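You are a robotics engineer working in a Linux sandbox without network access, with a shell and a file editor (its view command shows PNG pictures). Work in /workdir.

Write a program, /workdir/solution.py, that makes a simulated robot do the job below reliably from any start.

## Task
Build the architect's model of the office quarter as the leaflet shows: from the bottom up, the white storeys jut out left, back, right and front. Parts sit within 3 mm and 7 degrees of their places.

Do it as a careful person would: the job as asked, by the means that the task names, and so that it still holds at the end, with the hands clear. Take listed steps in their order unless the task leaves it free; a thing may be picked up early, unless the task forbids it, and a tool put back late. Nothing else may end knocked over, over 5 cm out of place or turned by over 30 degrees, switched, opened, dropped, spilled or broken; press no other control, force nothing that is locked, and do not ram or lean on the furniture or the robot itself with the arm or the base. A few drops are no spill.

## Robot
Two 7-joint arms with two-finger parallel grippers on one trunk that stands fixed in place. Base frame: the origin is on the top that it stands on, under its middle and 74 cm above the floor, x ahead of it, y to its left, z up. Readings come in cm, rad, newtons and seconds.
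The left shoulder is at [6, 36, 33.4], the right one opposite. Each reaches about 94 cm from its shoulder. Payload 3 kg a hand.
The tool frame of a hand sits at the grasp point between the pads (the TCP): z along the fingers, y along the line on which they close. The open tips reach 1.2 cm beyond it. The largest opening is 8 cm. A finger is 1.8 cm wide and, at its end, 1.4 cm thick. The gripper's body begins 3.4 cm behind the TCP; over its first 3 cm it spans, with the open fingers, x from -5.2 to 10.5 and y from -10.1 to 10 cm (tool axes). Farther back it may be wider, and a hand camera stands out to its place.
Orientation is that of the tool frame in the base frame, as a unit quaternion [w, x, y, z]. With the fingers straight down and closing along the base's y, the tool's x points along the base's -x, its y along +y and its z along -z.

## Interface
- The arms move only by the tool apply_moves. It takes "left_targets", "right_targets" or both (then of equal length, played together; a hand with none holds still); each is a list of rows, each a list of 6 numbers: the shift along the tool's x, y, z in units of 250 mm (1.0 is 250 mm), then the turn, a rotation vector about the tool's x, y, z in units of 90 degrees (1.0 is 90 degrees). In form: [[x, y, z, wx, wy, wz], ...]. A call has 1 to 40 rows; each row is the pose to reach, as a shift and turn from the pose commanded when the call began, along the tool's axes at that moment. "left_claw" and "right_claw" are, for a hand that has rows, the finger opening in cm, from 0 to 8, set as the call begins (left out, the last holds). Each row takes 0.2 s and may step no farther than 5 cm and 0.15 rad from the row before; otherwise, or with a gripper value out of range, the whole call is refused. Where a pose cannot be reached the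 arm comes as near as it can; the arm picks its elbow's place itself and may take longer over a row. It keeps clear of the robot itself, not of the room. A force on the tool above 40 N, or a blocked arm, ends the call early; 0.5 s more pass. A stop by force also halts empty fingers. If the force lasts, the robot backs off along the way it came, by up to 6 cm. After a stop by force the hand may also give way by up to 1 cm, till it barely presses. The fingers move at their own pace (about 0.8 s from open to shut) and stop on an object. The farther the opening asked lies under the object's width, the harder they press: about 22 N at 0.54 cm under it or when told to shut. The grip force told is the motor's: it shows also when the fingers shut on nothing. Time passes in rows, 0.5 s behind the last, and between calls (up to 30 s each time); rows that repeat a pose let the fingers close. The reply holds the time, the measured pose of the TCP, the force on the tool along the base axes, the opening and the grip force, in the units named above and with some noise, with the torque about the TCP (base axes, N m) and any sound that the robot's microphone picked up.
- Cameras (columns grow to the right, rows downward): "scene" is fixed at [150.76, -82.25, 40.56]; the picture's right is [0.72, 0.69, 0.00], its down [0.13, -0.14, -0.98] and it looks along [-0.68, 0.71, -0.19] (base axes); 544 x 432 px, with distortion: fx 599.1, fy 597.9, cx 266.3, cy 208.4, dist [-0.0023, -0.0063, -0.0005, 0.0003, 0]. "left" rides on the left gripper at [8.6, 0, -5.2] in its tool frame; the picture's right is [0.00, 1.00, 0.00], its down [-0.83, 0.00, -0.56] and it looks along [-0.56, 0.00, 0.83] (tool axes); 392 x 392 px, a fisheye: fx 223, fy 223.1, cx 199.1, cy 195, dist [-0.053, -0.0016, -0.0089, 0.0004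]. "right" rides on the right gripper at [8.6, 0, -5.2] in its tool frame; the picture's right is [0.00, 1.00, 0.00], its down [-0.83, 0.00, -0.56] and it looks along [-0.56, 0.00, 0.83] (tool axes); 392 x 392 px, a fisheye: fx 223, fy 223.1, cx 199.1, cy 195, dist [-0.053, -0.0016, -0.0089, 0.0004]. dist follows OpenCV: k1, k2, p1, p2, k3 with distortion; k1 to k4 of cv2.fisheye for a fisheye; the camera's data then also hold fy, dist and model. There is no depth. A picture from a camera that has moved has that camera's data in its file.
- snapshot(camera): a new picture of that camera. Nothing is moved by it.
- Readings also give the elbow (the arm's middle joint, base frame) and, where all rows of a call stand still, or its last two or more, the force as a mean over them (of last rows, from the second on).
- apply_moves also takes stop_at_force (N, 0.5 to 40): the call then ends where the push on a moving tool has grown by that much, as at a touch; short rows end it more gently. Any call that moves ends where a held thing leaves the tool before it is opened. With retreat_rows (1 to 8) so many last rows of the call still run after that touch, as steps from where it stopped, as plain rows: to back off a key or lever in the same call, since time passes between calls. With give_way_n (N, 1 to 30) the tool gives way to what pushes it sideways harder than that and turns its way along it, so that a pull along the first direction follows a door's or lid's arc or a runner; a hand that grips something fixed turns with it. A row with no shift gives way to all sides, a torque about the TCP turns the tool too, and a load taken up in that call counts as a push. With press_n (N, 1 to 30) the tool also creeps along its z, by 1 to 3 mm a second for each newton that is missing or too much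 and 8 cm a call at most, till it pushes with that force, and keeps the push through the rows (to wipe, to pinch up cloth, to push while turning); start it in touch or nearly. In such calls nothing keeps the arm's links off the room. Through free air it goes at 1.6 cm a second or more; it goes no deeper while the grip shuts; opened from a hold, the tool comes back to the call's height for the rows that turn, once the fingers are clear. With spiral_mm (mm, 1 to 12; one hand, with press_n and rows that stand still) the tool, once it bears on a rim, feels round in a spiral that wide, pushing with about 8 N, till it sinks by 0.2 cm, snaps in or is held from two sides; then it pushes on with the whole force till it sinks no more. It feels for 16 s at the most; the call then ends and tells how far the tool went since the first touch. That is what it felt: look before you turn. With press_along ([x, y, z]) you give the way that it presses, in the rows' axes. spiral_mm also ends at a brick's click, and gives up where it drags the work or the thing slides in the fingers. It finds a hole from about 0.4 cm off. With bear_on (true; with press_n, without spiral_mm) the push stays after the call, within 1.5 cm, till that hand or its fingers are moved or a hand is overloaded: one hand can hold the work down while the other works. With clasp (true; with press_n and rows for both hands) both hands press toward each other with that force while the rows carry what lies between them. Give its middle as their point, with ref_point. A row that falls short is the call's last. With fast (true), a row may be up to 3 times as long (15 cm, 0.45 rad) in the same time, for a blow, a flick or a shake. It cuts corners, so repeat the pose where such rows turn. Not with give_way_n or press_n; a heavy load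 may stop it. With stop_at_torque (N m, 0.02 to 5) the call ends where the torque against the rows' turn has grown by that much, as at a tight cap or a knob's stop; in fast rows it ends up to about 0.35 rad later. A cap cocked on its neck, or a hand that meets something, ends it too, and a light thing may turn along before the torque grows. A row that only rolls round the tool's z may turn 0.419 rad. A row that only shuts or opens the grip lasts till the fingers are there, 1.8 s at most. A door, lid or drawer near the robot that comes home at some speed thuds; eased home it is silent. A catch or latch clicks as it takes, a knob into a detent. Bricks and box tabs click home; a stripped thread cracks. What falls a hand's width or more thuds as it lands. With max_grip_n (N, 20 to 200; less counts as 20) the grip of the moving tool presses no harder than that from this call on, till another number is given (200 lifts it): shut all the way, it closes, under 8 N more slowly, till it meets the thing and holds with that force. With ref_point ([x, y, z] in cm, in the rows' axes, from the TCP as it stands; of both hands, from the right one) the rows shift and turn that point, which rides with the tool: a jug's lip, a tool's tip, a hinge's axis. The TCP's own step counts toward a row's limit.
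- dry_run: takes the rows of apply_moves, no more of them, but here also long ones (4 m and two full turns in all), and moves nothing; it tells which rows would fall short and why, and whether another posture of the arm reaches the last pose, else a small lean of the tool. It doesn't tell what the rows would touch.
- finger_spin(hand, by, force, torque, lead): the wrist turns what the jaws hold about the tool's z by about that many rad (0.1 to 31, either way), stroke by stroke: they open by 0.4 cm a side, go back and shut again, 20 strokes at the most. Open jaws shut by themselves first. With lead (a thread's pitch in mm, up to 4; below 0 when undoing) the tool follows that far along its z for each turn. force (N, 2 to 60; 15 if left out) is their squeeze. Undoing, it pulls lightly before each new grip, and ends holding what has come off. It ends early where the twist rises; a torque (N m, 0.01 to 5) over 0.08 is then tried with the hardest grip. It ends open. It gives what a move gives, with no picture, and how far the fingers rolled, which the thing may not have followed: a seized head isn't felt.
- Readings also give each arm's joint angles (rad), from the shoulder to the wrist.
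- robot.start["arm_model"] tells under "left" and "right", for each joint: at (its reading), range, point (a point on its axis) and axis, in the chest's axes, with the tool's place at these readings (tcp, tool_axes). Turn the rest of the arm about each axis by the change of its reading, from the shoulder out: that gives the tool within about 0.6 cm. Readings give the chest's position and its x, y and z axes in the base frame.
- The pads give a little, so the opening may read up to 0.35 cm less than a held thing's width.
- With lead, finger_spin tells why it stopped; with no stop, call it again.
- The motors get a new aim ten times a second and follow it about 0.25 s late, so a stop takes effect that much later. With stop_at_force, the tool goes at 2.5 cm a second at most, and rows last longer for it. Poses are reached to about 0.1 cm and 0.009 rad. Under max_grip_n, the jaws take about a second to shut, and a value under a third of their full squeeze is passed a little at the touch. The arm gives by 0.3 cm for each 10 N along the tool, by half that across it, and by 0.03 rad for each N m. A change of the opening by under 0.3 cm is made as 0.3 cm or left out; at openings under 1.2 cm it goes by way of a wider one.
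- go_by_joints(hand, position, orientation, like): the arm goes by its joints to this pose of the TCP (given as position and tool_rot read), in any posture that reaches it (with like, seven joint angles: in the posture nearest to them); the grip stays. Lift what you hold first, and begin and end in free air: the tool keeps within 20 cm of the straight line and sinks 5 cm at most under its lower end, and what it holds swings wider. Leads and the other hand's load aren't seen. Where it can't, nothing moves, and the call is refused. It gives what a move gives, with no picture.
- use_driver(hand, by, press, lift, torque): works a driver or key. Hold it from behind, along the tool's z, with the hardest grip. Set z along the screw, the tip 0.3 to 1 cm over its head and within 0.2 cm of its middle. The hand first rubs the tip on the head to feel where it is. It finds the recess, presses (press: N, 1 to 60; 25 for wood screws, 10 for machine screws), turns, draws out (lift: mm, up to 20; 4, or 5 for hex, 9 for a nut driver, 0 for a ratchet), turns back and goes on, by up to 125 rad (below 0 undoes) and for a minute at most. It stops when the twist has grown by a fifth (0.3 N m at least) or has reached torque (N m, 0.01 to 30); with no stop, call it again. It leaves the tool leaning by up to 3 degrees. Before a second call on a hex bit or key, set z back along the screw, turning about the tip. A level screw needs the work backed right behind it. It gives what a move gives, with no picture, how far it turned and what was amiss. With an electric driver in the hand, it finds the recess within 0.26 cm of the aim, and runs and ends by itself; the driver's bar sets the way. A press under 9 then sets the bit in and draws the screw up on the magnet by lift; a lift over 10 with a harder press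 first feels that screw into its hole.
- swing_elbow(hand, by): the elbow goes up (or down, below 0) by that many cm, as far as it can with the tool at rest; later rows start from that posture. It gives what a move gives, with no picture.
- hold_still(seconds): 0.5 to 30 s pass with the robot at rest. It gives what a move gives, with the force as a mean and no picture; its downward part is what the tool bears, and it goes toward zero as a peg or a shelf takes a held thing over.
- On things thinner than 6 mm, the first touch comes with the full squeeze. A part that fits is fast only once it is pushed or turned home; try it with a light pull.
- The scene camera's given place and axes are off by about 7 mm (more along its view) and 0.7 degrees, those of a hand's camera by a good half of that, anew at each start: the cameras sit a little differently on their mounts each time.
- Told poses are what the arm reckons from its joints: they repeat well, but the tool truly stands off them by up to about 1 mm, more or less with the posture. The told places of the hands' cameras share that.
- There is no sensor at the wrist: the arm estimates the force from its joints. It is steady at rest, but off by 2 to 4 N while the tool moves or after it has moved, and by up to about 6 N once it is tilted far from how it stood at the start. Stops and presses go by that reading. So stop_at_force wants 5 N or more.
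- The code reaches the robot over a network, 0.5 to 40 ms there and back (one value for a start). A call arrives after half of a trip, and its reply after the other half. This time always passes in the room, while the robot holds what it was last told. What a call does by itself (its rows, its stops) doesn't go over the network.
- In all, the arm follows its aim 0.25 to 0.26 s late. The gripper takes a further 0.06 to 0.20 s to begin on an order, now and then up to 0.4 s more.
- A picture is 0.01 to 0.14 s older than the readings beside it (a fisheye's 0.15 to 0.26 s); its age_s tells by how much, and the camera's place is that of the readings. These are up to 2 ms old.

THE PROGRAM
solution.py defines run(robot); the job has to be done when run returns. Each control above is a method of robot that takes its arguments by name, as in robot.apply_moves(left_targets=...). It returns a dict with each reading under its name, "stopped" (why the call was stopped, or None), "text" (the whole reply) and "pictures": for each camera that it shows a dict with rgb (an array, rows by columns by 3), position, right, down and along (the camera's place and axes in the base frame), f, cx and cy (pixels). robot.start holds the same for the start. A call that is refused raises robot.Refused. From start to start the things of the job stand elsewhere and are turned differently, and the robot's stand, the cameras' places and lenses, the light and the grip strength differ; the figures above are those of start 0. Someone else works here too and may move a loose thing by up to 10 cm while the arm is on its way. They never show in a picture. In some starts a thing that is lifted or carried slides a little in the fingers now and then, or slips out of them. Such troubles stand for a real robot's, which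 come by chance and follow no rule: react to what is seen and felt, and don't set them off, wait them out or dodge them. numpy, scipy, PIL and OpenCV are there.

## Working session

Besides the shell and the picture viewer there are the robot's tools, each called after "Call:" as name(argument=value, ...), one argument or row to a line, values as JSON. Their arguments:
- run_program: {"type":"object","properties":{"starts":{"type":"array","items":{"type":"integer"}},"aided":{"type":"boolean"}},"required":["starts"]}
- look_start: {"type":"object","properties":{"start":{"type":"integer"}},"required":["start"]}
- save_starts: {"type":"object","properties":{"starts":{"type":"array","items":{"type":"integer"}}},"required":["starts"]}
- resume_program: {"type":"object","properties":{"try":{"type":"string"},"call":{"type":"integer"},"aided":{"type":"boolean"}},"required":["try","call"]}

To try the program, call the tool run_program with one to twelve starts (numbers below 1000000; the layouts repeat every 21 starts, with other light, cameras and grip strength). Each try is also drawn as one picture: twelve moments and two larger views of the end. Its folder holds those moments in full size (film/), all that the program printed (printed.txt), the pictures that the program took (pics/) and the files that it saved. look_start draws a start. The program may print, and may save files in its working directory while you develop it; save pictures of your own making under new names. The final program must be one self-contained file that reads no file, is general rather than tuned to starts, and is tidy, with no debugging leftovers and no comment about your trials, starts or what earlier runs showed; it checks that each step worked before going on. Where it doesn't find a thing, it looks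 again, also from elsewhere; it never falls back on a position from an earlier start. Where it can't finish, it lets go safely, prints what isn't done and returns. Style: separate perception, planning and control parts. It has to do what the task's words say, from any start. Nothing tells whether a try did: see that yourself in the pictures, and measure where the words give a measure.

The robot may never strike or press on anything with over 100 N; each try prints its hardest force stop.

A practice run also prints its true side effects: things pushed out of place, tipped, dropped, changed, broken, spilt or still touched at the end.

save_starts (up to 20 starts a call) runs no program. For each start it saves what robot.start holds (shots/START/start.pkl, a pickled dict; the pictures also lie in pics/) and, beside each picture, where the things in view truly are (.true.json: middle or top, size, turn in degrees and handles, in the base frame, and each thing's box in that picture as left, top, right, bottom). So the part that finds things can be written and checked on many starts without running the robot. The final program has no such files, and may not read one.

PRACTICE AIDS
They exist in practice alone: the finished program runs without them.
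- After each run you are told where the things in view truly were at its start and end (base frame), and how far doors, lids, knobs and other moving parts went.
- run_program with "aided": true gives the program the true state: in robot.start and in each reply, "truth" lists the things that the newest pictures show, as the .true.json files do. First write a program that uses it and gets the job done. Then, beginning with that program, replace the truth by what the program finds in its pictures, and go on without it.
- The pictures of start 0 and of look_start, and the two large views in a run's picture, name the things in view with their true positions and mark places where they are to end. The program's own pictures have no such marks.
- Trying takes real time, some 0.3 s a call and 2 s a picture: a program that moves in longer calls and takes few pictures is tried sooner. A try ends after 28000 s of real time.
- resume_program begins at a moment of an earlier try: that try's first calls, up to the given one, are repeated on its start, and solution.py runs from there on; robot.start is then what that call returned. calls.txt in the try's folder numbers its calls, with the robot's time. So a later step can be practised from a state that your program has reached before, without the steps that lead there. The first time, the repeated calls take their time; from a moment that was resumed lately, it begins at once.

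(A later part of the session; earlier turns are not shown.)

```bash
cd /workdir && cat src/6*
```

```text
# ======================================================================================
# The job
# ======================================================================================

WORK_MIDDLE = (52.0, 10.0)
OVERVIEW_HEIGHT = 42.0
PLACE_TOLERANCE, TURN_TOLERANCE = 0.3, 7.0
TRIES_PER_STEP, SEARCHES_PER_STEP = 12, 3
SEAT_OFFSETS = [(0, 0)] * 3 + [(radius * np.cos(angle), radius * np.sin(angle))
                               for radius, count in ((0.2, 6), (0.4, 8)) for angle in np.arange(count) * 2 * np.pi / count]


class Scout:
    """Takes the hands about and keeps the picture of the world up to date."""

    def __init__(self, robot):
        self.driver, self.world = Driver(robot), World()
        self.arms = self.driver.arms
        self.planner = Planner(self.world, self.arms)

    def go(self, arm, goal, opening=None, alone=True):
        """Takes a hand to a tool pose; if it works alone, the other arm is parked first."""
        if alone:
            self.park(self.planner.other(arm))
        widest = None if opening is None else max(opening, arm.opening)
        tools = None if arm.sag > 0.8 and not arm.load else self.planner.route(arm, goal, widest)
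        if tools is None:
            self.park(arm)
            tools = self.planner.route(arm, goal, widest)
        if tools is None:
            raise NoWay(f"the {arm.side} hand has no clear way")
        self.driver.travel(arm, tools, opening)

    def park(self, arm):
        if not arm.is_parked:
            tools = self.planner.route(arm, arm.parking)
            if tools is None:
                raise NoWay(f"the {arm.side} hand has no clear way back")
            self.driver.travel(arm, tools)
        if arm.sag > 0.3:
            self.driver.raise_elbow(arm)

    def look(self, target, offset, arms=None, yaw=None):
        """A list with a view of a target from an offset, or from higher up; empty if no arm gets there."""
        arms = arms or [arm for arm in self.arms if arm.load is None]
        for rise in (0, 4, 9, 15):
            for arm, tool in self.planner.viewpoints(arms, target + offset + rise * EZ, target, yaw)[:2]:
                with contextlib.suppress(NoWay):
                    self.go(arm, tool, 8.0)
                    return [self.driver.picture(arm)]
        return []

    def look_around(self, target, distance, height, count=4, start=45):
        return [view for rotation in yaws(360 / count, start, start + 359)
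                for view in self.look(target, rotation @ (distance, 0, height))]

    def find_layout(self):
        for arm in self.arms:
            self.driver.travel(arm, leg(arm.tool, raised(arm.tool, max(0, arm.parking[2, 3] + 2 - arm.tool[2, 3]))), 8.0)
        for shift in ((0, 0), (-8, 0), (0, -14), (0, 14)):
            middle = np.add(WORK_MIDDLE, shift)
            views = [view for arm in self.arms
                     for view in self.look(np.array([middle[0] + 5, middle[1] + 10 * arm.outward, 0]), (-9, 0, OVERVIEW_HEIGHT), [arm], 0)]
            if views and self.world.find_layout(views, middle):
                return views
        raise Trouble("the plinth, the board and the leaflet were not found")

    def survey_views(self, arm, shift=0.0):
        """Pictures of the arm's side of the board, from close above."""
        spots = transform(self.world.board.frame, [(x + shift, y) + (BOARD_TOP,) for row, x in enumerate((-32, -16, 0, 16, 32))
                                                   for y in (11, -3, -16)[::(-1) ** row]])
        ours = [spot for spot in spots if (spot[1] > self.world.board.centre[1] - 8) == (arm.outward > 0)]
        ours.sort(key=lambda spot: round(arm.outward * (spot[1] - self.world.board.centre[1]) / 16))
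        return [view for spot in ours for view in self.look(spot, (-4.5, 0, 22), [arm], 0)]

    def board_space(self, top=5.0):
        return transform(self.world.board.frame, block_of_points((0, 0), (48, 26), top))

    def survey(self):
        """Finds the layout, learns how the cameras sit and finds the parts."""
        overviews, close, views = self.find_layout(), [], []
        for arm in self.arms[::-1]:
            for yaw in (80, 0, -90, -170):
                yaw *= arm.outward
                close += self.look(self.world.plinth.centre, turn(EZ, yaw) @ (-8, 0, 22), [arm], yaw)
            views += self.survey_views(arm)
        self.world.calibrate(overviews + close)
        self.world.track_layout(overviews + views)
        self.search(views + close, self.board_space())

    def search(self, views, points):
        """Looks for the missing parts at the points; where a find is not beyond doubt, it looks again from near by."""
        world, search = self.world, Search(self.world, views, points)
        for shape, count in world.missing([arm.load.thing for arm in self.arms if arm.load]).items():
            found = search.find(shape, count)
            sure = [result for result in found if beyond_doubt(shape, result)][:count]
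            world.loose += [Thing(shape, result.frame, result.score) for result in sure]
            self.look_closer(shape, [result for result in found if not beyond_doubt(shape, result)], count - len(sure))

    def look_closer(self, shape, found, count):
        """Looks at some doubtful finds from near by and takes in the best of them, up to a count."""
        world, unlikely = self.world, []
        for result in found[:count + 3]:
            centre = transform(result.frame, shape.anchor)
            if count == 0 or world.leaflet.body.distances(centre[None])[0] < 1.0:
                continue
            views, solids = self.look_around(centre, 10, 13, 3), world.solids()
            fits = [settle(shape, result.frame, views, solids), examine(shape, centre, views, solids)]
            best = world.credit(shape, max((other for other in fits if other), key=lambda other: other.score))
            if best.score > LIKELY:
                world.loose.append(Thing(shape, best.frame, best.score))
                count -= 1
            elif best.score > DOUBTFUL:
                unlikely.append(best)
        for result in sorted(unlikely, key=lambda result: -result.score):
            if count and plausibility(shape, result.frame, world.solids()) > 0.5:
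                world.loose.append(Thing(shape, result.frame, result.score))
                count -= 1

    def look_again(self, spot):
        """Brings up to date what is known about the surroundings of a spot."""
        target = np.array([*spot[:2], BOARD_TOP])
        self.review(self.look_around(target, 9, 21), block_of_points(target, 16, 6))

    def look_everywhere(self, attempt):
        views = [view for arm in self.arms for view in self.survey_views(arm, (7, -7, 0)[attempt % 3])]
        self.review(views, self.board_space(5.0 + 5 * (attempt > 0)))

    def review(self, views, points):
        world = self.world
        over_plinth = [view for view in views if np.linalg.norm((view.eye - world.plinth.centre)[:2]) < 20]
        if over_plinth and not world.track_plinth(over_plinth):
            self.refind_plinth()
        world.track_loose(views)
        self.search(views, points)

    def refind_plinth(self):
        if not self.world.find_plinth(self.look_around(self.world.plinth.centre, 10, 34, 3)):
            raise Trouble("the plinth is not where it was")


class Handler(Scout):
    """Picks parts up, passes them from hand to hand and sets them down."""

    @contextlib.contextmanager
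    def trying(self, stance):
        """Makes the planner shy of a stance in which something goes wrong."""
        try:
            yield
        except Trouble as trouble:
            if not isinstance(trouble, Moved):
                self.planner.note_failure(stance)
            raise

    def withdraw(self, arm):
        self.driver.travel(arm, leg(arm.commanded, backed(arm.commanded, STAND_OFF), stride=2.0))

    def take(self, thing, stance, check):
        """Brings a hand from its stand-off to a part and closes it. The check refits the part in pictures on the way."""
        arm, grasp, name, views = stance.arm, stance.grasp, thing.shape.name, []
        for distance in (3.0, 0.0) if thing.shape.is_peg else (0.0,):
            views.append(self.driver.picture(arm))
            check(thing, stance, views)
            goal = thing.frame @ grasp.hold
            self.driver.glide(arm, backed(goal, (goal[:3, 3] - arm.tool[:3, 3]) @ goal[:3, 2]))
            self.driver.feel(arm, backed(goal, distance), 0.5)
            if np.linalg.norm(backed(goal, distance)[:3, 3] - arm.tool[:3, 3]) > 0.3:
                self.withdraw(arm)
                raise Missed(f"the hand met something on its way to the {name}", thing.centre)
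        offset = transform(inverse(goal), arm.tool[:3, 3]) * (1, 0, 1)
        if not self.driver.close_on(arm, grasp.width):
            self.driver.release(arm, stance.opening)
            self.withdraw(arm)
            raise Missed(f"the fingers did not close on the {name}", thing.centre)
        return Load(thing, Grasp(thing.shape, grasp.hold @ pose(offset), grasp.width))

    def check_room(self, obstacles, thing, stance):
        tool = thing.frame @ stance.grasp.hold
        if min(obstacles.gap(hand_body(stance.opening), backed(tool, distance)) for distance in (0, 1, 2, 4)) < -0.3:
            raise Trouble(f"there is no room for the hand at the {thing.shape.name}")

    def check_lying(self, thing, stance, views):
        gone = self.world.track_loose(views, thing)
        if gone:
            raise Moved(f"the {gone[0].shape.name} is not where it was", gone[0].centre)
        self.check_room(self.planner.obstacles([thing]), thing, stance)

    def check_offered(self, thing, stance, views):
        giver = self.planner.other(stance.arm)
        hand = giver.load.grasp.hand.placed(giver.tool)
        result = fit(thing.shape, thing.frame, views, hand.solids, belief(0.15, 2), expected=giver.load_frame)
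        if result.score > DOUBTFUL:
            thing.move_to(result.frame)
        self.check_room(hand, thing, stance)

    def pick(self, thing, stance):
        arm = stance.arm
        thing.move_to(stance.frame)
        self.go(arm, backed(stance.frame @ stance.grasp.hold, STAND_OFF), stance.opening)
        try:
            arm.load = self.take(thing, stance, self.check_lying)
        except Missed:
            self.world.forget(thing)
            raise
        self.world.loose.remove(thing)
        self.driver.travel(arm, leg(arm.commanded, raised(arm.commanded, 3.5), stride=1.2))

    def measure_load(self, arm, view, height_known=False):
        """Refits how the load sits in the fingers."""
        result = measure_held(arm.load.thing.shape, arm.load_frame, view, self.world.solids(), height_known)
        arm.hold_at(result.frame if result.score > DOUBTFUL / 2 else arm.load_frame)

    def hand_over(self, give, take):
        giver, taker, thing = give.arm, take.arm, give.arm.load.thing
        self.go(giver, give.frame @ giver.load.grasp.hold)
        self.measure_load(giver, self.driver.picture(giver))
        giver.hold_at(thing.frame @ inverse(give.frame) @ take.frame)
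        self.go(taker, backed(thing.frame @ take.grasp.hold, STAND_OFF), take.opening, alone=False)
        taker.load = self.take(thing, take, self.check_offered)
        self.driver.release(giver, give.opening)
        self.withdraw(giver)

    def put_down(self, stance):
        """Leaves the load at a free spot."""
        arm, thing = stance.arm, stance.arm.load.thing
        self.go(arm, raised(stance.frame, 3) @ arm.load.grasp.hold)
        self.measure_load(arm, self.driver.picture(arm))
        self.driver.glide(arm, raised(stance.frame, 2.5) @ arm.load.grasp.hold)
        self.driver.feel(arm, raised(stance.frame, -0.3) @ arm.load.grasp.hold, 0.3)
        thing.move_to(arm.load_frame)
        self.driver.release(arm, stance.opening)
        self.world.loose.append(thing)
        thing.moves += 1
        self.withdraw(arm)
        if self.world.track_loose([self.driver.picture(arm)], thing):
            raise Moved(f"the {thing.shape.name} did not stay where it was put", thing.centre)

    def empty_hands(self):
        """Sets down whatever a hand holds; where no free spot can be reached, it is lowered where it is."""
        for arm in self.arms:
            if arm.load:
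                plan = self.planner.plan_set_down(arm.load.thing, arm.holding)
                if plan:
                    with self.trying(plan.drop):
                        self.put_down(plan.drop)
                    continue
                self.driver.feel(arm, raised(arm.tool, -arm.load_frame[2, 3]), 0.5)
                spot = arm.load_frame[:3, 3]
                self.driver.release(arm, arm.opening + 1.0)
                self.withdraw(arm)
                raise Trouble("a part had to be left where it was", spot)

    def recover(self, trouble):
        """Empties the hands and looks where things went wrong."""
        spots = [trouble.spot]
        for _ in range(4):
            try:
                self.empty_hands()
                while spots:
                    spot = spots.pop()
                    if spot is not None:
                        self.look_again(spot)
                return
            except Trouble as further:
                print(f"While recovering: {further}.")
                spots.append(further.spot)


class Builder(Handler):
    """Builds the model step by step, checking each."""

    def __init__(self, robot):
        super().__init__(robot)
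        self.tries, self.searches = Counter(), Counter()

    def sight_seat(self, arm, index, height_known):
        """Measures the load, the plinth and the carrier in one picture. False if the plinth has been moved."""
        world, view = self.world, self.driver.picture(arm)
        self.measure_load(arm, view, height_known)
        hiding = arm.load.thing.body.solids
        if not world.track_plinth([view], hiding):
            self.park(arm)
            self.refind_plinth()
            return False
        if STEPS[index].carrier is not None:
            carrier = world.seated[STEPS[index].carrier]
            result = world.track(carrier, [view], hiding, 0.1)
            if result.score > DOUBTFUL:
                carrier.move_to(result.frame)
            elif result.score < DOUBTFUL / 2 and result.seen > 25:
                raise Trouble(f"the {carrier.shape.name} is not seen at its place", carrier.centre)
        return True

    def lower(self, arm, index, goal, feeling_round):
        """Lowers the load to a touch, and presses it home if it has entered. Returns how high it stays."""
        def height():
            return arm.load_frame[2, 3] - self.world.aim(index)[2, 3]

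        depth = STEPS[index].depth
        self.driver.feel(arm, goal, 0.15)
        if abs(height() - depth) < 0.22:
            arm.hold_at(raised(arm.load_frame, depth - height()))
        if feeling_round and height() > depth - 0.4:
            self.driver.feel_round(arm, TOUCH_FORCE)
        if 0.12 < height() < depth - 0.3:
            self.driver.feel(arm, raised(arm.tool, -height() - 0.7), 0.1, PRESS_FORCE)
        return height()

    def stands_home(self, arm, index):
        """Whether a picture shows that the held peg stands in its hole."""
        view = self.driver.picture(arm)
        self.world.track_plinth([view], arm.load.thing.shape.body.placed(arm.load_frame).solids)
        self.measure_load(arm, view)
        distance, angle = self.world.misfit(index, arm.load_frame)
        return distance < 0.6 and angle < 14

    def seat(self, index, stance):
        """Lowers the load onto its stud or into its hole and lets go. False if it has to be planned anew."""
        arm, step, world = stance.arm, STEPS[index], self.world
        thing, variant, touched = arm.load.thing, inverse(world.aim(index)) @ stance.frame, False

        def tool_at(height, offset=(0, 0)):
            return shifted(world.aim(index), (*offset, height)) @ variant @ arm.load.grasp.hold

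        self.go(arm, tool_at(step.depth + HOVER))
        for attempt, offset in enumerate(SEAT_OFFSETS[:None if step.shape.is_peg else 9]):
            if (attempt < 3 or step.shape.is_peg) and not self.sight_seat(arm, index, touched):
                return False
            opening = approach(self.planner.obstacles(), tool_at(0), stance.grasp.width, -0.05)[1]
            if opening is None:
                return False
            self.driver.glide(arm, tool_at(max(step.depth + 0.3, arm.load_frame[2, 3] - world.aim(index)[2, 3] - 0.4), offset), 0.4)
            height = self.lower(arm, index, tool_at(-0.3, offset), step.shape is TREE and attempt in (1, 2))
            if height < 0.25 and (not step.shape.is_peg or self.stands_home(arm, index)):
                thing.move_to(raised(arm.load_frame, world.aim(index)[2, 3] - arm.load_frame[2, 3]))
                self.driver.release(arm, opening)
                world.seated[index] = thing
                self.withdraw(arm)
                return True
            touched = abs(height - step.depth) < 0.05
            self.driver.glide(arm, raised(arm.tool, max(step.depth - height, 0) + 0.5), 0.3)
            if height > step.depth + 0.5 and attempt > 0:
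                break
        raise Trouble(f"the {step.name} would not go home", world.aim(index)[:3, 3])

    def confirm(self, index, views, margin):
        """Refits a seated part in the views. Tells whether it is at its place, within a share of the tolerance."""
        thing = self.world.seated[index]
        result = self.world.track(thing, views)
        if result.score > DOUBTFUL:
            thing.move_to(result.frame)
        return result.score > DOUBTFUL and self.in_place(index, result.frame, margin)

    def in_place(self, index, frame, margin):
        distance, angle = self.world.misfit(index, frame)
        return distance < margin * PLACE_TOLERANCE and angle < margin * TURN_TOLERANCE

    def inspect(self, index):
        """Looks at the top part of a stack from several sides. If it is amiss, it counts as loose again."""
        world, thing = self.world, self.world.seated[index]
        views = self.look_around(thing.centre, 12, 11, 3)
        if not world.track_plinth(views):
            self.refind_plinth()
        if len(views) < 2 or self.confirm(index, views, 0.9):
            return
        solids = world.solids(thing)
        right = fit(thing.shape, world.place(index), views, solids, belief(0.08, 1.5))
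        other = examine(thing.shape, transform(thing.frame, thing.shape.anchor), views, solids)
        if self.in_place(index, right.frame, 1) and right.score > max(DOUBTFUL / 2, 0.9 * other.score if other else 0):
            thing.move_to(right.frame)
            return
        print(f"{STEPS[index].name}: it does not sit right.")
        world.loose.append(world.seated.pop(index))
        if other and other.score > DOUBTFUL:
            thing.move_to(other.frame)
        if STEPS[index].carrier is not None:
            self.inspect(STEPS[index].carrier)
        if not other or other.score <= DOUBTFUL:
            self.look_again(thing.centre)

    def carry_out(self, index, plan):
        with self.trying(plan.pick):
            self.pick(plan.thing, plan.pick)
        if not plan.seats:
            with self.trying(plan.drop):
                self.put_down(plan.drop)
            return
        for _ in range(4):
            arm, seated = plan.drop.arm, False
            with contextlib.suppress(NoWay), self.trying(plan.drop):
                if plan.meeting:
                    self.hand_over(*plan.meeting)
                seated = self.seat(index, plan.drop)
            if seated:
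                view = self.driver.picture(arm)
                if not (self.world.track_plinth([view]) and self.confirm(index, [view], 0.75)):
                    self.inspect(index)
                return
            holder = next(arm for arm in self.arms if arm.load)
            plan = self.planner.plan_seating(index, [plan.thing], held=holder.holding)
            if plan is None:
                break
        raise Trouble(f"the {STEPS[index].name} cannot be seated as it is held")

    def look_for(self, shape, attempt):
        """Looks anew at the known parts of a kind and, failing those, over the whole table."""
        known = [thing for thing in self.world.loose if thing.shape is shape]
        for thing in known:
            self.world.loose.remove(thing)
            self.look_again(thing.centre)
        if attempt or not known:
            self.look_everywhere(attempt)

    def check_model(self):
        """Looks at the whole model from all sides, and more closely at each stack whose top seems amiss."""
        world = self.world
        views = self.look_around(world.plinth.centre + 5 * EZ, 19, 20)
        if not world.track_plinth(views):
            self.refind_plinth()
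        for index in world.stack_tops():
            if not self.confirm(index, best_views(views, world.seated[index].centre + EZ, [], 4) or views, 0.9):
                self.inspect(index)

    def undone(self):
        return [index for index in range(len(STEPS)) if index not in self.world.seated]

    def next_step(self):
        """The first step that is not done, has its carrier and has not been given up; else None."""
        return next((index for index in self.undone() if STEPS[index].carrier in (None, *self.world.seated)
                     and self.tries[index] < TRIES_PER_STEP and self.searches[index] <= SEARCHES_PER_STEP), None)

    def try_step(self, index):
        self.tries[index] += 1
        plan = self.planner.plan_step(index)
        if plan:
            self.carry_out(index, plan)
            return
        self.searches[index] += 1
        if self.searches[index] <= SEARCHES_PER_STEP:
            self.look_for(STEPS[index].shape, self.searches[index] - 1)

    def clear_surroundings(self):
        """Moves the parts away that could not be taken once the model stands next to them."""
        for thing in list(self.world.loose):
            try:
                plan = thing in self.world.loose and self.planner.plan_rescue(thing)
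                if plan:
                    self.carry_out(None, plan)
            except Trouble as trouble:
                print(f"Moving the {thing.shape.name}: {trouble}.")
                self.recover(trouble)

    def build(self):
        """Does the steps in their order. The model is checked after trouble near it, and at the end."""
        self.survey()
        self.clear_surroundings()
        checked, shaken = False, False
        while (index := self.next_step()) is not None or not checked:
            checked, shaken = shaken or index is None, False
            try:
                if checked:
                    self.check_model()
                else:
                    self.try_step(index)
            except Trouble as trouble:
                print(f"{'Checking' if checked else STEPS[index].name}: {trouble}.")
                self.recover(trouble)
                shaken = not checked and trouble.spot is not None and self.world.near_model(trouble.spot)

    def finish(self):
        """Leaves the hands empty and clear of the model."""
        self.recover(Trouble("the job ends"))
        for arm in self.arms:
            self.park(arm)


def run(robot):
    builder = Builder(robot)
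    for phase in (builder.build, builder.finish):
        try:
            phase()
        except Trouble as trouble:
            print(f"Stopped: {trouble}.")
    undone = [STEPS[index].name for index in builder.undone()]
    print("Not done: " + ", ".join(undone) + "." if undone else "The model is built.")
```

```bash
cd /workdir && cat src/4*
```

```text
# ======================================================================================
# Planning
# ======================================================================================

POINTING_DOWN = np.diag([-1.0, 1.0, -1.0])
PAD_MIDDLE = 0.33
STAND_OFF = 7.0
HOVER = 1.2
LEAST_GAP, CRUISE_GAP, CRUISE_FLOOR = 0.1, 1.5, 7.5
ROW_SHIFT, ROW_TURN = 4.5, 0.135
HANDOVER_COST, DETOUR_COST = 6.0, 17.0

# The hand behind its fingers, in the tool frame and with a margin: palm, plug box, camera, its stalk and wrist.
HAND_BACK = Body.wrapped([
    Solid([(x * half, y * 10.4, z) for x in (-1, 1) for y in (-1, 1) for half, z in ((2.15, -3.3), (3.3, -10.5))]),
    Solid.box((-5.45, -2.0, -8.3), (-2.0, 2.0, -4.15)),
    Solid.box((6.9, -1.6, -8.5), (10.85, 1.6, -4.6)),
    Solid.box((2.0, -1.3, -10.3), (8.5, 1.3, -6.3)),
    Solid.box((-4.7, -9.8, -16.3), (4.7, 9.8, -10.5)),
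    Solid.box((-5.2, -5.2, -27), (5.2, 5.2, -16.3))], 1.6)
LINK_RADIUS = 6.5

# The arms keep out of the room that the cameras do not survey, and off the side where the other one is parked.
UNSEEN = Body([Solid.box((-200, 65.3, 0), (200, 200, 200)), Solid.box((-200, -200, 0), (200, -65.3, 200)),
               Solid.box((-200, -200, 0), (-11, 200, 200))])
CROSS_REACH, SIDE_REACH = 35.0, 63.6


@lru_cache(maxsize=None)
def hand_body(opening):
    return Body.joined([Body.wrapped(finger_solids(opening), 0.5), HAND_BACK])


@lru_cache(maxsize=None)
def hand_corners(opening):
    return np.vstack([solid.corners for solid in finger_solids(opening)[::3] + HAND_BACK.solids])


class Grasp:
    """A way to hold a part: the tool's pose in the part's frame, and the width between the pads."""

    def __init__(self, shape, hold, width, cost=0.0, firm=True):
        self.shape, self.hold, self.width, self.cost, self.firm = shape, hold, width, cost, firm
        self.hand = hand_body(round(width, 1))

    @cached_property
    def fits(self):
        """Whether the hand touches the part with its pads only."""
        body, ajar = self.shape.body, hand_body(round(min(8.0, self.width + 0.6), 1))
        return (body.gap(hand_body(round(self.width + 0.2, 1)), self.hold) > 0.02
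                and all(body.gap(ajar, backed(self.hold, distance)) > 0.1 for distance in (0.7, 1.5, 3)))


# An arm at a part that lies at a frame, with the opening for the way there and back.
Stance = namedtuple("Stance", "cost arm frame grasp opening")
# A part's way from where it is taken to where it is left, which is its seat or a free spot. With a
# handover, the meeting holds the stances of the giver and the taker.
Plan = namedtuple("Plan", "cost thing pick meeting drop seats")
Load = namedtuple("Load", "thing grasp")


class Arm:
    """An arm's kinematics, with its latest readings and what it holds."""

    def __init__(self, side, model, chest):
        self.side, self.camera = side, Camera()
        self.rest, self.limits = np.array(model["at"]), np.array(model["range"])
        self.points, self.axes = transform(chest, model["point"]), np.array(model["axis"]) @ chest[:3, :3].T
        self.rest_tool = chest @ pose(model["tcp"], np.array(model["tool_axes"]).T)
        self.shoulder = self.points[0]
        self.outward = np.sign(self.shoulder[1])
        self.parking = pose(self.shoulder + (44, 8 * self.outward, -3), turn(EZ, -90 * self.outward) @ POINTING_DOWN)
        self.tool = self.commanded = self.rest_tool
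        self.joints, self.opening, self.squeeze, self.load = self.rest, 8.0, 0.0, None

    def forward(self, joints):
        """For each row of joint angles the tool's rotation and position, and the joints' points and axes."""
        rotation, shift = np.tile(np.eye(3), (len(joints), 1, 1)), np.zeros((len(joints), 3))
        turns = Rotation.from_rotvec(((joints - self.rest)[..., None] * self.axes).reshape(-1, 3)).as_matrix().reshape(-1, 7, 3, 3)
        points, axes = np.zeros((2, len(joints), 7, 3))
        for joint in range(7):
            points[:, joint], axes[:, joint] = rotation @ self.points[joint] + shift, rotation @ self.axes[joint]
            rotation = rotation @ turns[:, joint]
            shift = points[:, joint] - rotation @ self.points[joint]
        return rotation @ self.rest_tool[:3, :3], rotation @ self.rest_tool[:3, 3] + shift, points, axes

    def solve(self, tools, joints, rounds, raising=0.0):
        """Moves rows of joint angles towards tool poses, raising the elbow at a rate; also tells which arrived."""
        for _ in range(rounds):
            rotation, position, points, axes = self.forward(joints)
            error = np.c_[(tools[:, :3, 3] - position) / 40, Rotation.from_matrix(tools[:, :3, :3] @ rotation.transpose(0, 2, 1)).as_rotvec()]
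            size = np.linalg.norm(error, axis=1)
            if size.max() < 0.004:
                break
            jacobian = np.concatenate([np.cross(axes, position[:, None] - points) / 40, axes], 2)
            pull = -raising * joints * (0, 0, 1, 0, 0, 0, 0) * np.clip(10 * size, 0, 1)[:, None]
            wanted = error * np.minimum(1, 0.3 / (size + 1e-9))[:, None] - np.einsum("njk,nj->nk", jacobian, pull)
            square = jacobian.transpose(0, 2, 1) @ jacobian + 0.002 * np.eye(6)
            joints = joints + pull + (jacobian @ np.linalg.solve(square, wanted[..., None]))[..., 0]
        return joints, size < 0.01

    def postures(self, tools):
        """Joint angles for tool poses, with the elbow up; also tells which poses they reach."""
        joints = np.tile([0, 0.45, 0, 1.95, 0, 0.8, 0], (len(tools), 1))
        joints[:, 0] = np.radians(heading(tools[:, :3, 3] - self.shoulder)) * self.axes[0, 2]
        rotation, _, _, axes = self.forward(joints)
        joints[:, 6] = np.radians(wrapped_degrees(tool_yaw(tools[:, :3, :3]) - tool_yaw(rotation))) * np.sign(axes[:, 6, 2])
        joints, reached = self.solve(tools, joints, 16, 0.15)
        middle = self.limits[6].mean()
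        joints[:, 6] = middle + np.radians(wrapped_degrees(np.degrees(joints[:, 6] - middle)))
        return joints, reached

    def slack(self, joints):
        """The least angle by which the joints stay off their limits and the elbow off its full stretch."""
        return np.minimum(np.minimum(joints - self.limits[:, 0], self.limits[:, 1] - joints).min(1), joints[:, 3] - 0.55)

    def links(self, joints):
        """The middles of balls that make up the forearm and the wrist."""
        points = self.forward(joints)[2]
        return np.stack([points[:, 3] + share * (points[:, 5] - points[:, 3]) for share in (0, 0.25, 0.5, 0.75, 1)], 1)

    @staticmethod
    def links_clear(links, obstacles):
        return obstacles.distances(links.reshape(-1, 3), LINK_RADIUS).reshape(len(links), -1).min(1) >= LINK_RADIUS

    def strain(self, tools, obstacles):
        """A cost for each tool pose, without end where the arm cannot take it."""
        joints, reached = self.postures(tools)
        slack, links = self.slack(joints), self.links(joints)
        cost = 4 * (1 - slack / 0.7).clip(0) ** 2 + (1 - joints[:, 5] / 0.3).clip(0) + 0.3 * joints[:, 4] ** 2
        cost += (np.linalg.norm(tools[:, :2, 3] - self.shoulder[:2], axis=1) / 80) ** 2 + 0.03 * joints[:, 6] ** 2
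        sides = np.c_[tools[:, 1, :3] @ hand_corners(8.0).T + tools[:, 1, 3:], links[:, :, 1] - LINK_RADIUS * self.outward]
        inside = ((-self.outward * sides).max(1) < CROSS_REACH) & ((self.outward * sides).max(1) < SIDE_REACH)
        return np.where(reached & (slack > 0.15) & inside & self.links_clear(links, obstacles), cost, np.inf)

    def can_follow(self, tools, obstacles):
        """Whether the arm gets through the tool poses from its present posture, no nearer to limits than it is now."""
        joints = [self.joints[None]]
        least = min(0.03, self.slack(joints[0])[0] - 0.02)
        for tool in tools:
            step, reached = self.solve(tool[None], joints[-1], 5)
            if not reached[0] or self.slack(step)[0] < least:
                return False
            joints.append(step)
        gaps = obstacles.distances(self.links(np.vstack(joints)).reshape(-1, 3), LINK_RADIUS).reshape(len(joints), -1)
        return gaps.min() >= gaps[0].min() - 0.5

    @property
    def sag(self):
        """How far the elbow has wandered round from its highest place, as an angle of the upper arm."""
        return abs(self.joints[2] - self.postures(self.tool[None])[0][0, 2])

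    @property
    def is_parked(self):
        return np.linalg.norm(twist_between(self.tool, self.parking) * (1, 1, 1, 10, 10, 10)) < 2

    @property
    def load_frame(self):
        return self.tool @ inverse(self.load.grasp.hold)

    def hold_at(self, frame):
        """Notes that the load is at a frame now."""
        thing, grasp = self.load
        self.load = Load(thing, Grasp(thing.shape, inverse(frame) @ self.tool, grasp.width))
        thing.move_to(frame)

    @property
    def holding(self):
        """The stance in which the arm holds its load now."""
        return Stance(0.0, self, self.load_frame, self.load.grasp, None)

    def moving_body(self, opening=None):
        """The hand with its load, in the tool frame."""
        hand = hand_body(round(self.opening if opening is None else opening, 1))
        return Body.joined([hand, self.load.thing.shape.body.placed(inverse(self.load.grasp.hold))]) if self.load else hand

    def standing_body(self):
        """The hand with its load, and the forearm, where they are now."""
        balls = [Solid.box(link - LINK_RADIUS * 0.8, link + LINK_RADIUS * 0.8) for link in self.links(self.joints[None])[0]]
        return Body.joined([self.moving_body().placed(self.tool), Body(balls)])


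def swing_vectors(rotations):
    """The rotation vectors that lean a tool from straight down to its direction."""
    along = rotations[..., 2]
    return unit(np.cross(-EZ, along)) * np.arccos(np.clip(-along[..., 2:], -1, 1))


def tool_yaw(rotations):
    upright = Rotation.from_rotvec(-swing_vectors(rotations)).as_matrix() @ rotations
    return heading(-upright[..., 0])


def eased(rows):
    """Shares of a way that takes so many rows at full speed, with slower rows at both ends."""
    for count in itertools.count(1):
        steps = np.minimum(0.3 * np.minimum(np.arange(count) + 1, count - np.arange(count)), 1)
        if steps.sum() >= rows:
            return np.cumsum(steps) / steps.sum()


def leg(start, end, long_way=False, stride=ROW_SHIFT):
    """Tool poses from start to end; the tool turns about the vertical the short way round, or the long."""
    swings = swing_vectors(np.array([start[:3, :3], end[:3, :3]]))
    yaw = tool_yaw(start[:3, :3])
    spin = wrapped_degrees(tool_yaw(end[:3, :3]) - yaw)
    spin -= 360 * np.sign(spin) * long_way
    shift = end[:3, 3] - start[:3, 3]
    rows = max(np.linalg.norm(shift) / stride, (np.radians(abs(spin)) + np.linalg.norm(swings[1] - swings[0])) / ROW_TURN)
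    return [pose(start[:3, 3] + share * shift, Rotation.from_rotvec(swings[0] + share * (swings[1] - swings[0])).as_matrix()
                 @ turn(EZ, yaw + share * spin) @ POINTING_DOWN) for share in eased(rows) if rows > 0.003]


@lru_cache(maxsize=None)
def grasps(shape):
    result = []
    for grip in shape.grips:
        for closing in [EY] if grip.closing is None else [grip.closing, -grip.closing]:
            for pitch, setback in itertools.product(range(0, 360, 15), grip.setbacks):
                along = turn(closing, pitch) @ (EZ if closing[2] == 0 else EX)
                hold = pose(grip.point - (PAD_MIDDLE + setback) * along, np.c_[np.cross(closing, along), closing, along])
                result.append(Grasp(shape, hold, grip.width, grip.cost + 0.8 * setback, grip.firm))
    return result


def crowding(gap, comfort=0.8):
    return 3 * max(0.0, 1 - gap / comfort) ** 2


def approach(obstacles, tool, width, least=LEAST_GAP):
    """The cost of bringing the hand to a tool pose along its fingers and closing it there, with the best opening."""
    if obstacles.gap(hand_body(round(width, 1)), tool) < least:
        return np.inf, None
    options = [(np.inf, None)]
    for margin, cost in ((1.8, 0), (1.1, 0.4), (0.6, 1.5)):
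        opening = round(min(8.0, width + margin), 1)
        hand = hand_body(opening)
        if cost < min(options)[0] and obstacles.gap(hand, tool) >= least:
            gap = min(obstacles.gap(hand, backed(tool, distance)) for distance in (0.5, 1.5, 3, 5, STAND_OFF))
            if gap >= least:
                options.append((cost + crowding(gap - least + LEAST_GAP), opening))
    return min(options)


@lru_cache(maxsize=None)
def pairings(give, take):
    """Ways for two hands to hold a part at once, as cost, the taker's turn about the part and both openings."""
    options, giving = [], give.hand.placed(give.hold)
    for symmetry in give.shape.symmetries[::3 if give.shape.is_round else 1]:
        hold = symmetry @ take.hold
        if 55 < degrees_between(hold[:3, 2], give.hold[:3, 2]) < 140:
            cost, opening = approach(giving, hold, take.width, 0.35)
            more, release = approach(take.hand.placed(hold), give.hold, give.width, 0.35) if opening else (0, None)
            if release:
                options.append((cost + more + 0.7 * (1 - hold[:3, 0] @ give.hold[:3, 2]), symmetry, opening, release))
    return sorted(options, key=lambda option: option[0])


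def rolled_level(shape, frame):
    """A round part's pose, turned about its own axis so that its y lies level."""
    level = np.cross(EZ, frame[:3, 2])
    if not shape.is_round or np.linalg.norm(level) < 0.02:
        return frame
    return pose(frame[:3, 3], np.c_[np.cross(unit(level), frame[:3, 2]), unit(level), frame[:3, 2]])


class Site:
    """The frames at which a part is taken or may be left, and the arms' stances there.

    The tool leans no more than the steepest angle, keeps the least gap, and should have the focus in sight.
    """

    def __init__(self, shape, frames, obstacles, steepest, costs=0.0, focus=None, least=LEAST_GAP):
        self.shape, self.frames, self.obstacles, self.steepest, self.costs = shape, frames, obstacles, steepest, costs
        self.focus, self.least, self.stances, self.approaches, self.variant_costs = focus, least, {}, {}, {}

    def lean_costs(self, grasp):
        lean = degrees_between(self.frames[:, :3, :3] @ grasp.hold[:3, 2], -EZ)
        return np.where(lean <= self.steepest, (lean / 30) ** 2 + lean / 40 + self.costs, np.inf)

    def open_costs(self, grasp):
        """The lean costs, without end where a corner of the hand would be too near to something."""
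        if grasp not in self.variant_costs:
            costs = self.variant_costs[grasp] = self.lean_costs(grasp)
            variants, corners = np.flatnonzero(np.isfinite(costs)), hand_corners(round(min(8.0, grasp.width + 0.6), 1))
            if len(variants):
                points = np.vstack([transform(tool, corners) for tool in self.frames[variants] @ grasp.hold])
                costs[variants[self.obstacles.distances(points, 0.2).reshape(len(variants), -1).min(1) < self.least]] = np.inf
< truncated lines 289-350 >
...AP)
        for height in np.arange(min(start[2, 3], goal[2, 3]), 46, 2.5):
            first, last = (raised(end, max(0, height - end[2, 3])) for end in (start, goal))
            for long_way in (False, True):
                lowest = min((self.body.skin @ tool[2, :3]).min() + tool[2, 3] for tool in [first] + leg(first, last, long_way))
                across = self.straight(first, last, least, long_way) if lowest >= CRUISE_FLOOR or nearby > long_way else None
                if across is not None:
                    up, down = self.near(start, first, start), self.near(last, goal, goal)
                    if up is None or down is None:
                        return
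                    yield up + across + down


class Planner:
    """Chooses grasps, handovers, viewpoints and routes that keep clear of what is known."""

    def __init__(self, world, arms):
        self.world, self.arms = world, arms
        self.failures = []

    def other(self, arm):
        return next(other for other in self.arms if other is not arm)

    def obstacles(self, without=()):
        return Body.joined([TABLE, UNSEEN] + [thing.body for thing in self.world.things if thing not in without])

    def route(self, arm, goal, opening=None):
        """Tool poses to a goal, or None if there is no way. At either end the hand may first draw back."""
        body, obstacles = arm.moving_body(opening), Body.joined([self.obstacles(), self.other(arm).standing_body()])
        for out, back, escapes in ((0, 0, False), (6, 0, False), (0, 6, False), (6, 6, False), (12, 12, False), (0, 0, True)):
            way, start, end = Way(body, obstacles, escapes), backed(arm.tool, out), backed(goal, back)
            leaving, arriving = way.near(arm.tool, start, arm.tool), way.near(end, goal, goal)
            if leaving is not None and arriving is not None:
                for tools in itertools.islice(way.over(start, end), 8):
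                    if arm.can_follow(leaving + tools + arriving + [goal], way.obstacles):
                        return leaving + tools + arriving
        return None

    def viewpoints(self, arms, eye, target, yaw=None):
        """Arms and tool poses that put a camera at the eye and look at the target, the easiest first."""
        obstacles, options = self.obstacles(), []
        uprights = yaws(30, yaw or 0, (yaw or 0) + 359) @ POINTING_DOWN
        rotations = np.array([rotation_onto(upright @ CAMERA_MOUNT[:3, 2], unit(target - eye)) @ upright for upright in uprights])
        tools = np.array([pose(eye - rotation @ CAMERA_MOUNT[:3, 3], rotation) for rotation in rotations])
        for arm in arms:
            wish = tool_yaw(arm.tool[:3, :3]) if yaw is None else yaw
            costs = arm.strain(tools, obstacles) + (degrees_between(rotations[..., 2], -EZ) / 40) ** 2
            costs += np.abs(wrapped_degrees(tool_yaw(rotations) - wish)) / (120 if yaw is None else 20)
            costs += np.linalg.norm(arm.tool[:3, 3] - eye) / 40
            body = arm.moving_body(8.0 if arm.load is None else None)
            options += [(cost, arm, tool) for cost, tool in zip(costs, tools) if cost < np.inf
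                        and obstacles.gap(body, tool) >= CRUISE_GAP and transform(tool, body.skin)[:, 2].min() >= CRUISE_FLOOR]
        return [option[1:] for option in sorted(options, key=lambda option: option[0])]

    def note_failure(self, stance):
        self.failures.append((stance.arm, stance.frame @ stance.grasp.hold))

    def doubted(self, stance):
        """The stance, at a higher cost for each time that one like it has failed."""
        if stance.frame is None:
            return stance
        twists = [twist_between(tool, stance.frame @ stance.grasp.hold) for arm, tool in self.failures if arm is stance.arm]
        alike = sum(np.linalg.norm(twist[:3]) < 1.5 and np.linalg.norm(twist[3:]) < 0.3 for twist in twists)
        return stance._replace(cost=stance.cost + 2.0 * alike)

    def source(self, thing, ignored=(), least=LEAST_GAP, foreseen=()):
        frames = rolled_level(thing.shape, thing.frame) @ thing.shape.symmetries
        obstacles = Body.joined([self.obstacles([thing, *ignored]), *foreseen])
        return Site(thing.shape, frames, obstacles, 62, focus=thing.centre + 0.3 * EZ, least=least)

    def seat(self, index, ignored):
        step, aim = STEPS[index], self.world.aim(index)
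        return Site(step.shape, aim @ step.shape.symmetries, self.obstacles(ignored), 95, focus=aim[:3, 3] + (step.depth + 0.3) * EZ)

    def free_spots(self, thing, shunned=()):
        """A site with the roomiest spots of the board near a part but far from shunned points, and its rests there."""
        shape, board = thing.shape, self.world.board
        spots = transform(board.frame, grid((0, 0, RACK_TOP), BOARD.corners.max(0)[:2] - shape.radius - 2, 1.5))
        others = [solid for solid in self.world.solids(thing) if solid is not board.body.solids[0]]
        room = Body(others).distances(spots, shape.radius + 4) - shape.radius
        costs = 2 * (1 - room / 4) ** 2 + np.linalg.norm(spots - thing.centre, axis=1) / 30 + np.where(room < 0.3, 50, 0)
        for point in shunned:
            costs += (16 - np.linalg.norm(spots - point, axis=1)).clip(0)
        costs += 2 - self.world.leaflet.body.distances(spots, 12) / 12 - self.world.plinth.body.distances(spots, 12) / 12
        costs += (np.abs(spots[:, 1]) > 45) + (spots[:, 0] < 40)
        rests = [(np.eye(3), 8 * shape.is_peg), (turn(EX, 90), 3), (turn(EX, -90), 3), (turn(EX, 180), 9)]
        frames, frame_costs = [], []
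        for _ in range(3):
            spot, cost = spots[costs.argmin()], costs.min()
            costs[np.linalg.norm(spots - spot, axis=1) < 8] = np.inf
            for (rest, rest_cost), yaw in itertools.product(rests[:2] if shape.is_peg else rests, yaws(30)):
                frame = pose(spot - yaw @ rest @ shape.centre, yaw @ rest)
                frame = raised(frame, BOARD_TOP - transform(frame, shape.skin)[:, 2].min())
                if not shape.is_round or shape.is_peg or abs(rest[2, 2]) > 0.5:
                    for symmetry in shape.symmetries[::6 if shape.is_round else 4]:
                        frames.append(frame @ symmetry)
                        frame_costs.append(cost + rest_cost)
        return Site(shape, np.array(frames), self.obstacles([thing]), 62, np.array(frame_costs))

    def stances(self, site, budget, target=None, firm=True):
        """The stances at a site within a budget, the cheapest first; with a target, only those that may suit that too."""
        result, sites = [], [site, target] if target else [site]
        for grasp in grasps(site.shape):
            spare = budget - grasp.cost
            if (grasp.firm or not firm) and sum(each.lean_costs(grasp).min() for each in sites) <= spare \
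                    and grasp.fits and sum(each.open_costs(grasp).min() for each in sites) <= spare:
                result += [self.doubted(site.stance(arm, grasp)) for arm in self.arms]
        result = [stance._replace(cost=stance.cost + stance.grasp.cost) for stance in result]
        return sorted((stance for stance in result if stance.cost < np.inf), key=lambda stance: stance.cost)

    def meeting(self, thing, give, take):
        """The cost and the two stances for passing a part between the arms, or None."""
        obstacles = self.obstacles([thing])
        for cost, symmetry, opening, release in pairings(give.grasp, take.grasp)[:2]:
            frames, costs = self.meeting_frames(give, symmetry @ take.grasp.hold)
            sides = [(give.arm, give.grasp.hold), (take.arm, symmetry @ take.grasp.hold)]
            for arm, hold in sides:
                costs += arm.strain(np.r_[frames @ hold, frames @ backed(hold, STAND_OFF)], obstacles).reshape(2, -1).max(0) / 2
            for index in np.argsort(costs)[:np.isfinite(costs).sum()]:
                tools = [frames[index] @ hold for _, hold in sides]
                if all(obstacles.gap(hand_body(4.0), tool) >= CRUISE_GAP + 0.4
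                       and transform(tool, HAND_BACK.skin)[:, 2].min() > CRUISE_FLOOR for tool in tools):
                    return cost + costs[index], (give._replace(frame=frames[index], opening=release),
                                                 take._replace(frame=frames[index] @ symmetry, opening=opening))
        return None

    def meeting_frames(self, give, other_hold):
        """Poses of a part in the air, with their costs, at which the two hands that hold it form a V."""
        ours, theirs = give.grasp.hold[:3, 2], other_hold[:3, 2]
        up, aside = -unit(ours + theirs), unit(theirs - ours) * give.arm.outward
        upright = np.array([np.cross(aside, up), aside, up])
        frames, costs = [], []
        for spot, height, yaw, lean in itertools.product(grid(self.world.board.centre * (1, 0, 0), (0, 12), 12),
                                                         (15, 21, 32), (-25, 0, 25), (0, 20)):
            rotation = turn(EZ, yaw) @ turn(EY, lean) @ upright
            frames.append(pose(spot + height * EZ - rotation @ give.grasp.hold[:3, 3], rotation))
            costs.append((height - 15) / 12 + 0.5 * (np.linalg.norm((spot - self.world.plinth.centre)[:2]) < 14))
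        return np.array(frames), np.array(costs)

    def direct_plans(self, thing, picks, target, seats):
        drops = [self.doubted(target.stance(pick.arm, pick.grasp)) for pick in picks]
        return [Plan(pick.cost + drop.cost, thing, pick, None, drop, seats) for pick, drop in zip(picks, drops) if drop.cost < np.inf]

    def handover_plans(self, thing, picks, drops, budget):
        pairs = [(pick.cost + drop.cost + HANDOVER_COST, pick, drop) for pick in picks for drop in drops if pick.arm is not drop.arm]
        plans = []
        for cost, pick, drop in sorted(pairs, key=lambda pair: pair[0])[:150]:
            if cost > budget or len(plans) >= 4:
                break
            meeting = self.meeting(thing, pick, drop)
            if meeting:
                plans.append(Plan(cost + meeting[0], thing, pick, meeting[1], drop, True))
        return plans

    def plan_seating(self, index, things, ignored=(), held=None):
        """The cheapest plan that takes one of the things, or the one held in a stance, to a step's seat."""
        sites = [(thing, None if held else self.source(thing, ignored), self.seat(index, [thing, *ignored])) for thing in things]
        best = None
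        for budget in (0.7, 2, 4, 7, 11, 16):
            plans = []
            for thing, source, target in sites:
                plans += self.direct_plans(thing, [held] if held else self.stances(source, budget, target), target, True)
                if budget > HANDOVER_COST:
                    spare = (budget - HANDOVER_COST) / 2 + 1
                    picks = [held] if held else self.stances(source, spare)
                    plans += self.handover_plans(thing, picks, self.stances(target, spare), budget + 3)
            best = min(plans, key=lambda plan: plan.cost, default=None)
            if best and best.cost <= 1.2 * budget + 1.8:
                break
        return best

    def plan_set_down(self, thing, held=None, shunned=(), least=LEAST_GAP):
        """The cheapest plan that takes a thing to a free spot."""
        target = self.free_spots(thing, shunned)
        source = None if held else self.source(thing, least=least)
        for budget in (3, 7, 12):
            picks = [held] if held else self.stances(source, budget, firm=False)
            picks = [pick for arm in self.arms for pick in [pick for pick in picks if pick.arm is arm][:4]]
            plans = self.direct_plans(thing, picks, target, False)
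            if plans:
                return min(plans, key=lambda plan: plan.cost)
        return None

    def in_the_way(self, thing, frame, heights):
        """The loose parts that a thing would meet on its way straight up from a frame."""
        return [other for other in self.world.loose if other is not thing
                and min(other.body.gap(thing.shape.body, raised(frame, height)) for height in heights)
                < (min(other.body.gap(thing.shape.body, frame), 0) - 0.2 if heights[0] else 0.2)]

    def crowd_round(self, index, things):
        """The loose parts that keep the hand from the best way to do a step, and the points where they do."""
        wish = self.plan_seating(index, things, self.world.loose)
        if wish is None:
            return [], []
        stances = wish.pick, wish.drop
        return [other for other in self.world.loose if other is not wish.thing and any(
            approach(other.body, stance.frame @ stance.grasp.hold, stance.grasp.width)[0] > 2 for stance in stances)
        ], [stance.frame[:3, 3] for stance in stances]

    def detours(self, index, free, covers, desperate):
        """Plans, or None for each that fails, that make a step easier by moving a part to a free spot."""
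        for thing in covers:
            yield self.plan_set_down(thing)
        for thing in free:
            yield None if thing.moves else self.plan_set_down(thing)
        crowd, points = self.crowd_round(index, free)
        for thing in sorted(crowd, key=lambda thing: thing.moves):
            yield None if thing.moves > 1 else self.plan_set_down(thing, shunned=points)
        for least, thing in itertools.product((0.0, -0.2), covers + free + crowd) if desperate else ():
            yield self.plan_set_down(thing, shunned=[thing.centre], least=least)

    def plan_rescue(self, thing):
        """A plan that takes a part away if the growing model would shut it in; else None."""
        world = self.world
        if world.plinth.body.distances(thing.centre[None], 12)[0] >= 12:
            return None
        last = max(index for index, step in enumerate(STEPS) if step.shape is thing.shape)
        site = self.source(thing, world.loose, foreseen=[STEPS[index].shape.body.placed(world.place(index)) for index in range(last)])
        if any(self.stances(site, budget, firm=False) for budget in (0.5, 3, 7, 10)):
            return None
        return self.plan_set_down(thing)

    def plan_step(self, index):
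        """The next thing to carry for a step: its part, or first a part to a spot where it is not in the way."""
        kind = [thing for thing in self.world.loose if thing.shape is STEPS[index].shape]
        covers = {thing: self.in_the_way(thing, self.world.aim(index), (0, 1.5, 3))
                  + self.in_the_way(thing, thing.frame, (0.7, 1.5, 3)) for thing in kind}
        free = [thing for thing in kind if not covers[thing]]
        plan = self.plan_seating(index, free)
        if plan and plan.cost < DETOUR_COST:
            return plan
        covers = list(dict.fromkeys(other for thing in kind for other in covers[thing]))
        return next(filter(None, self.detours(index, free, covers, plan is None)), plan)
```

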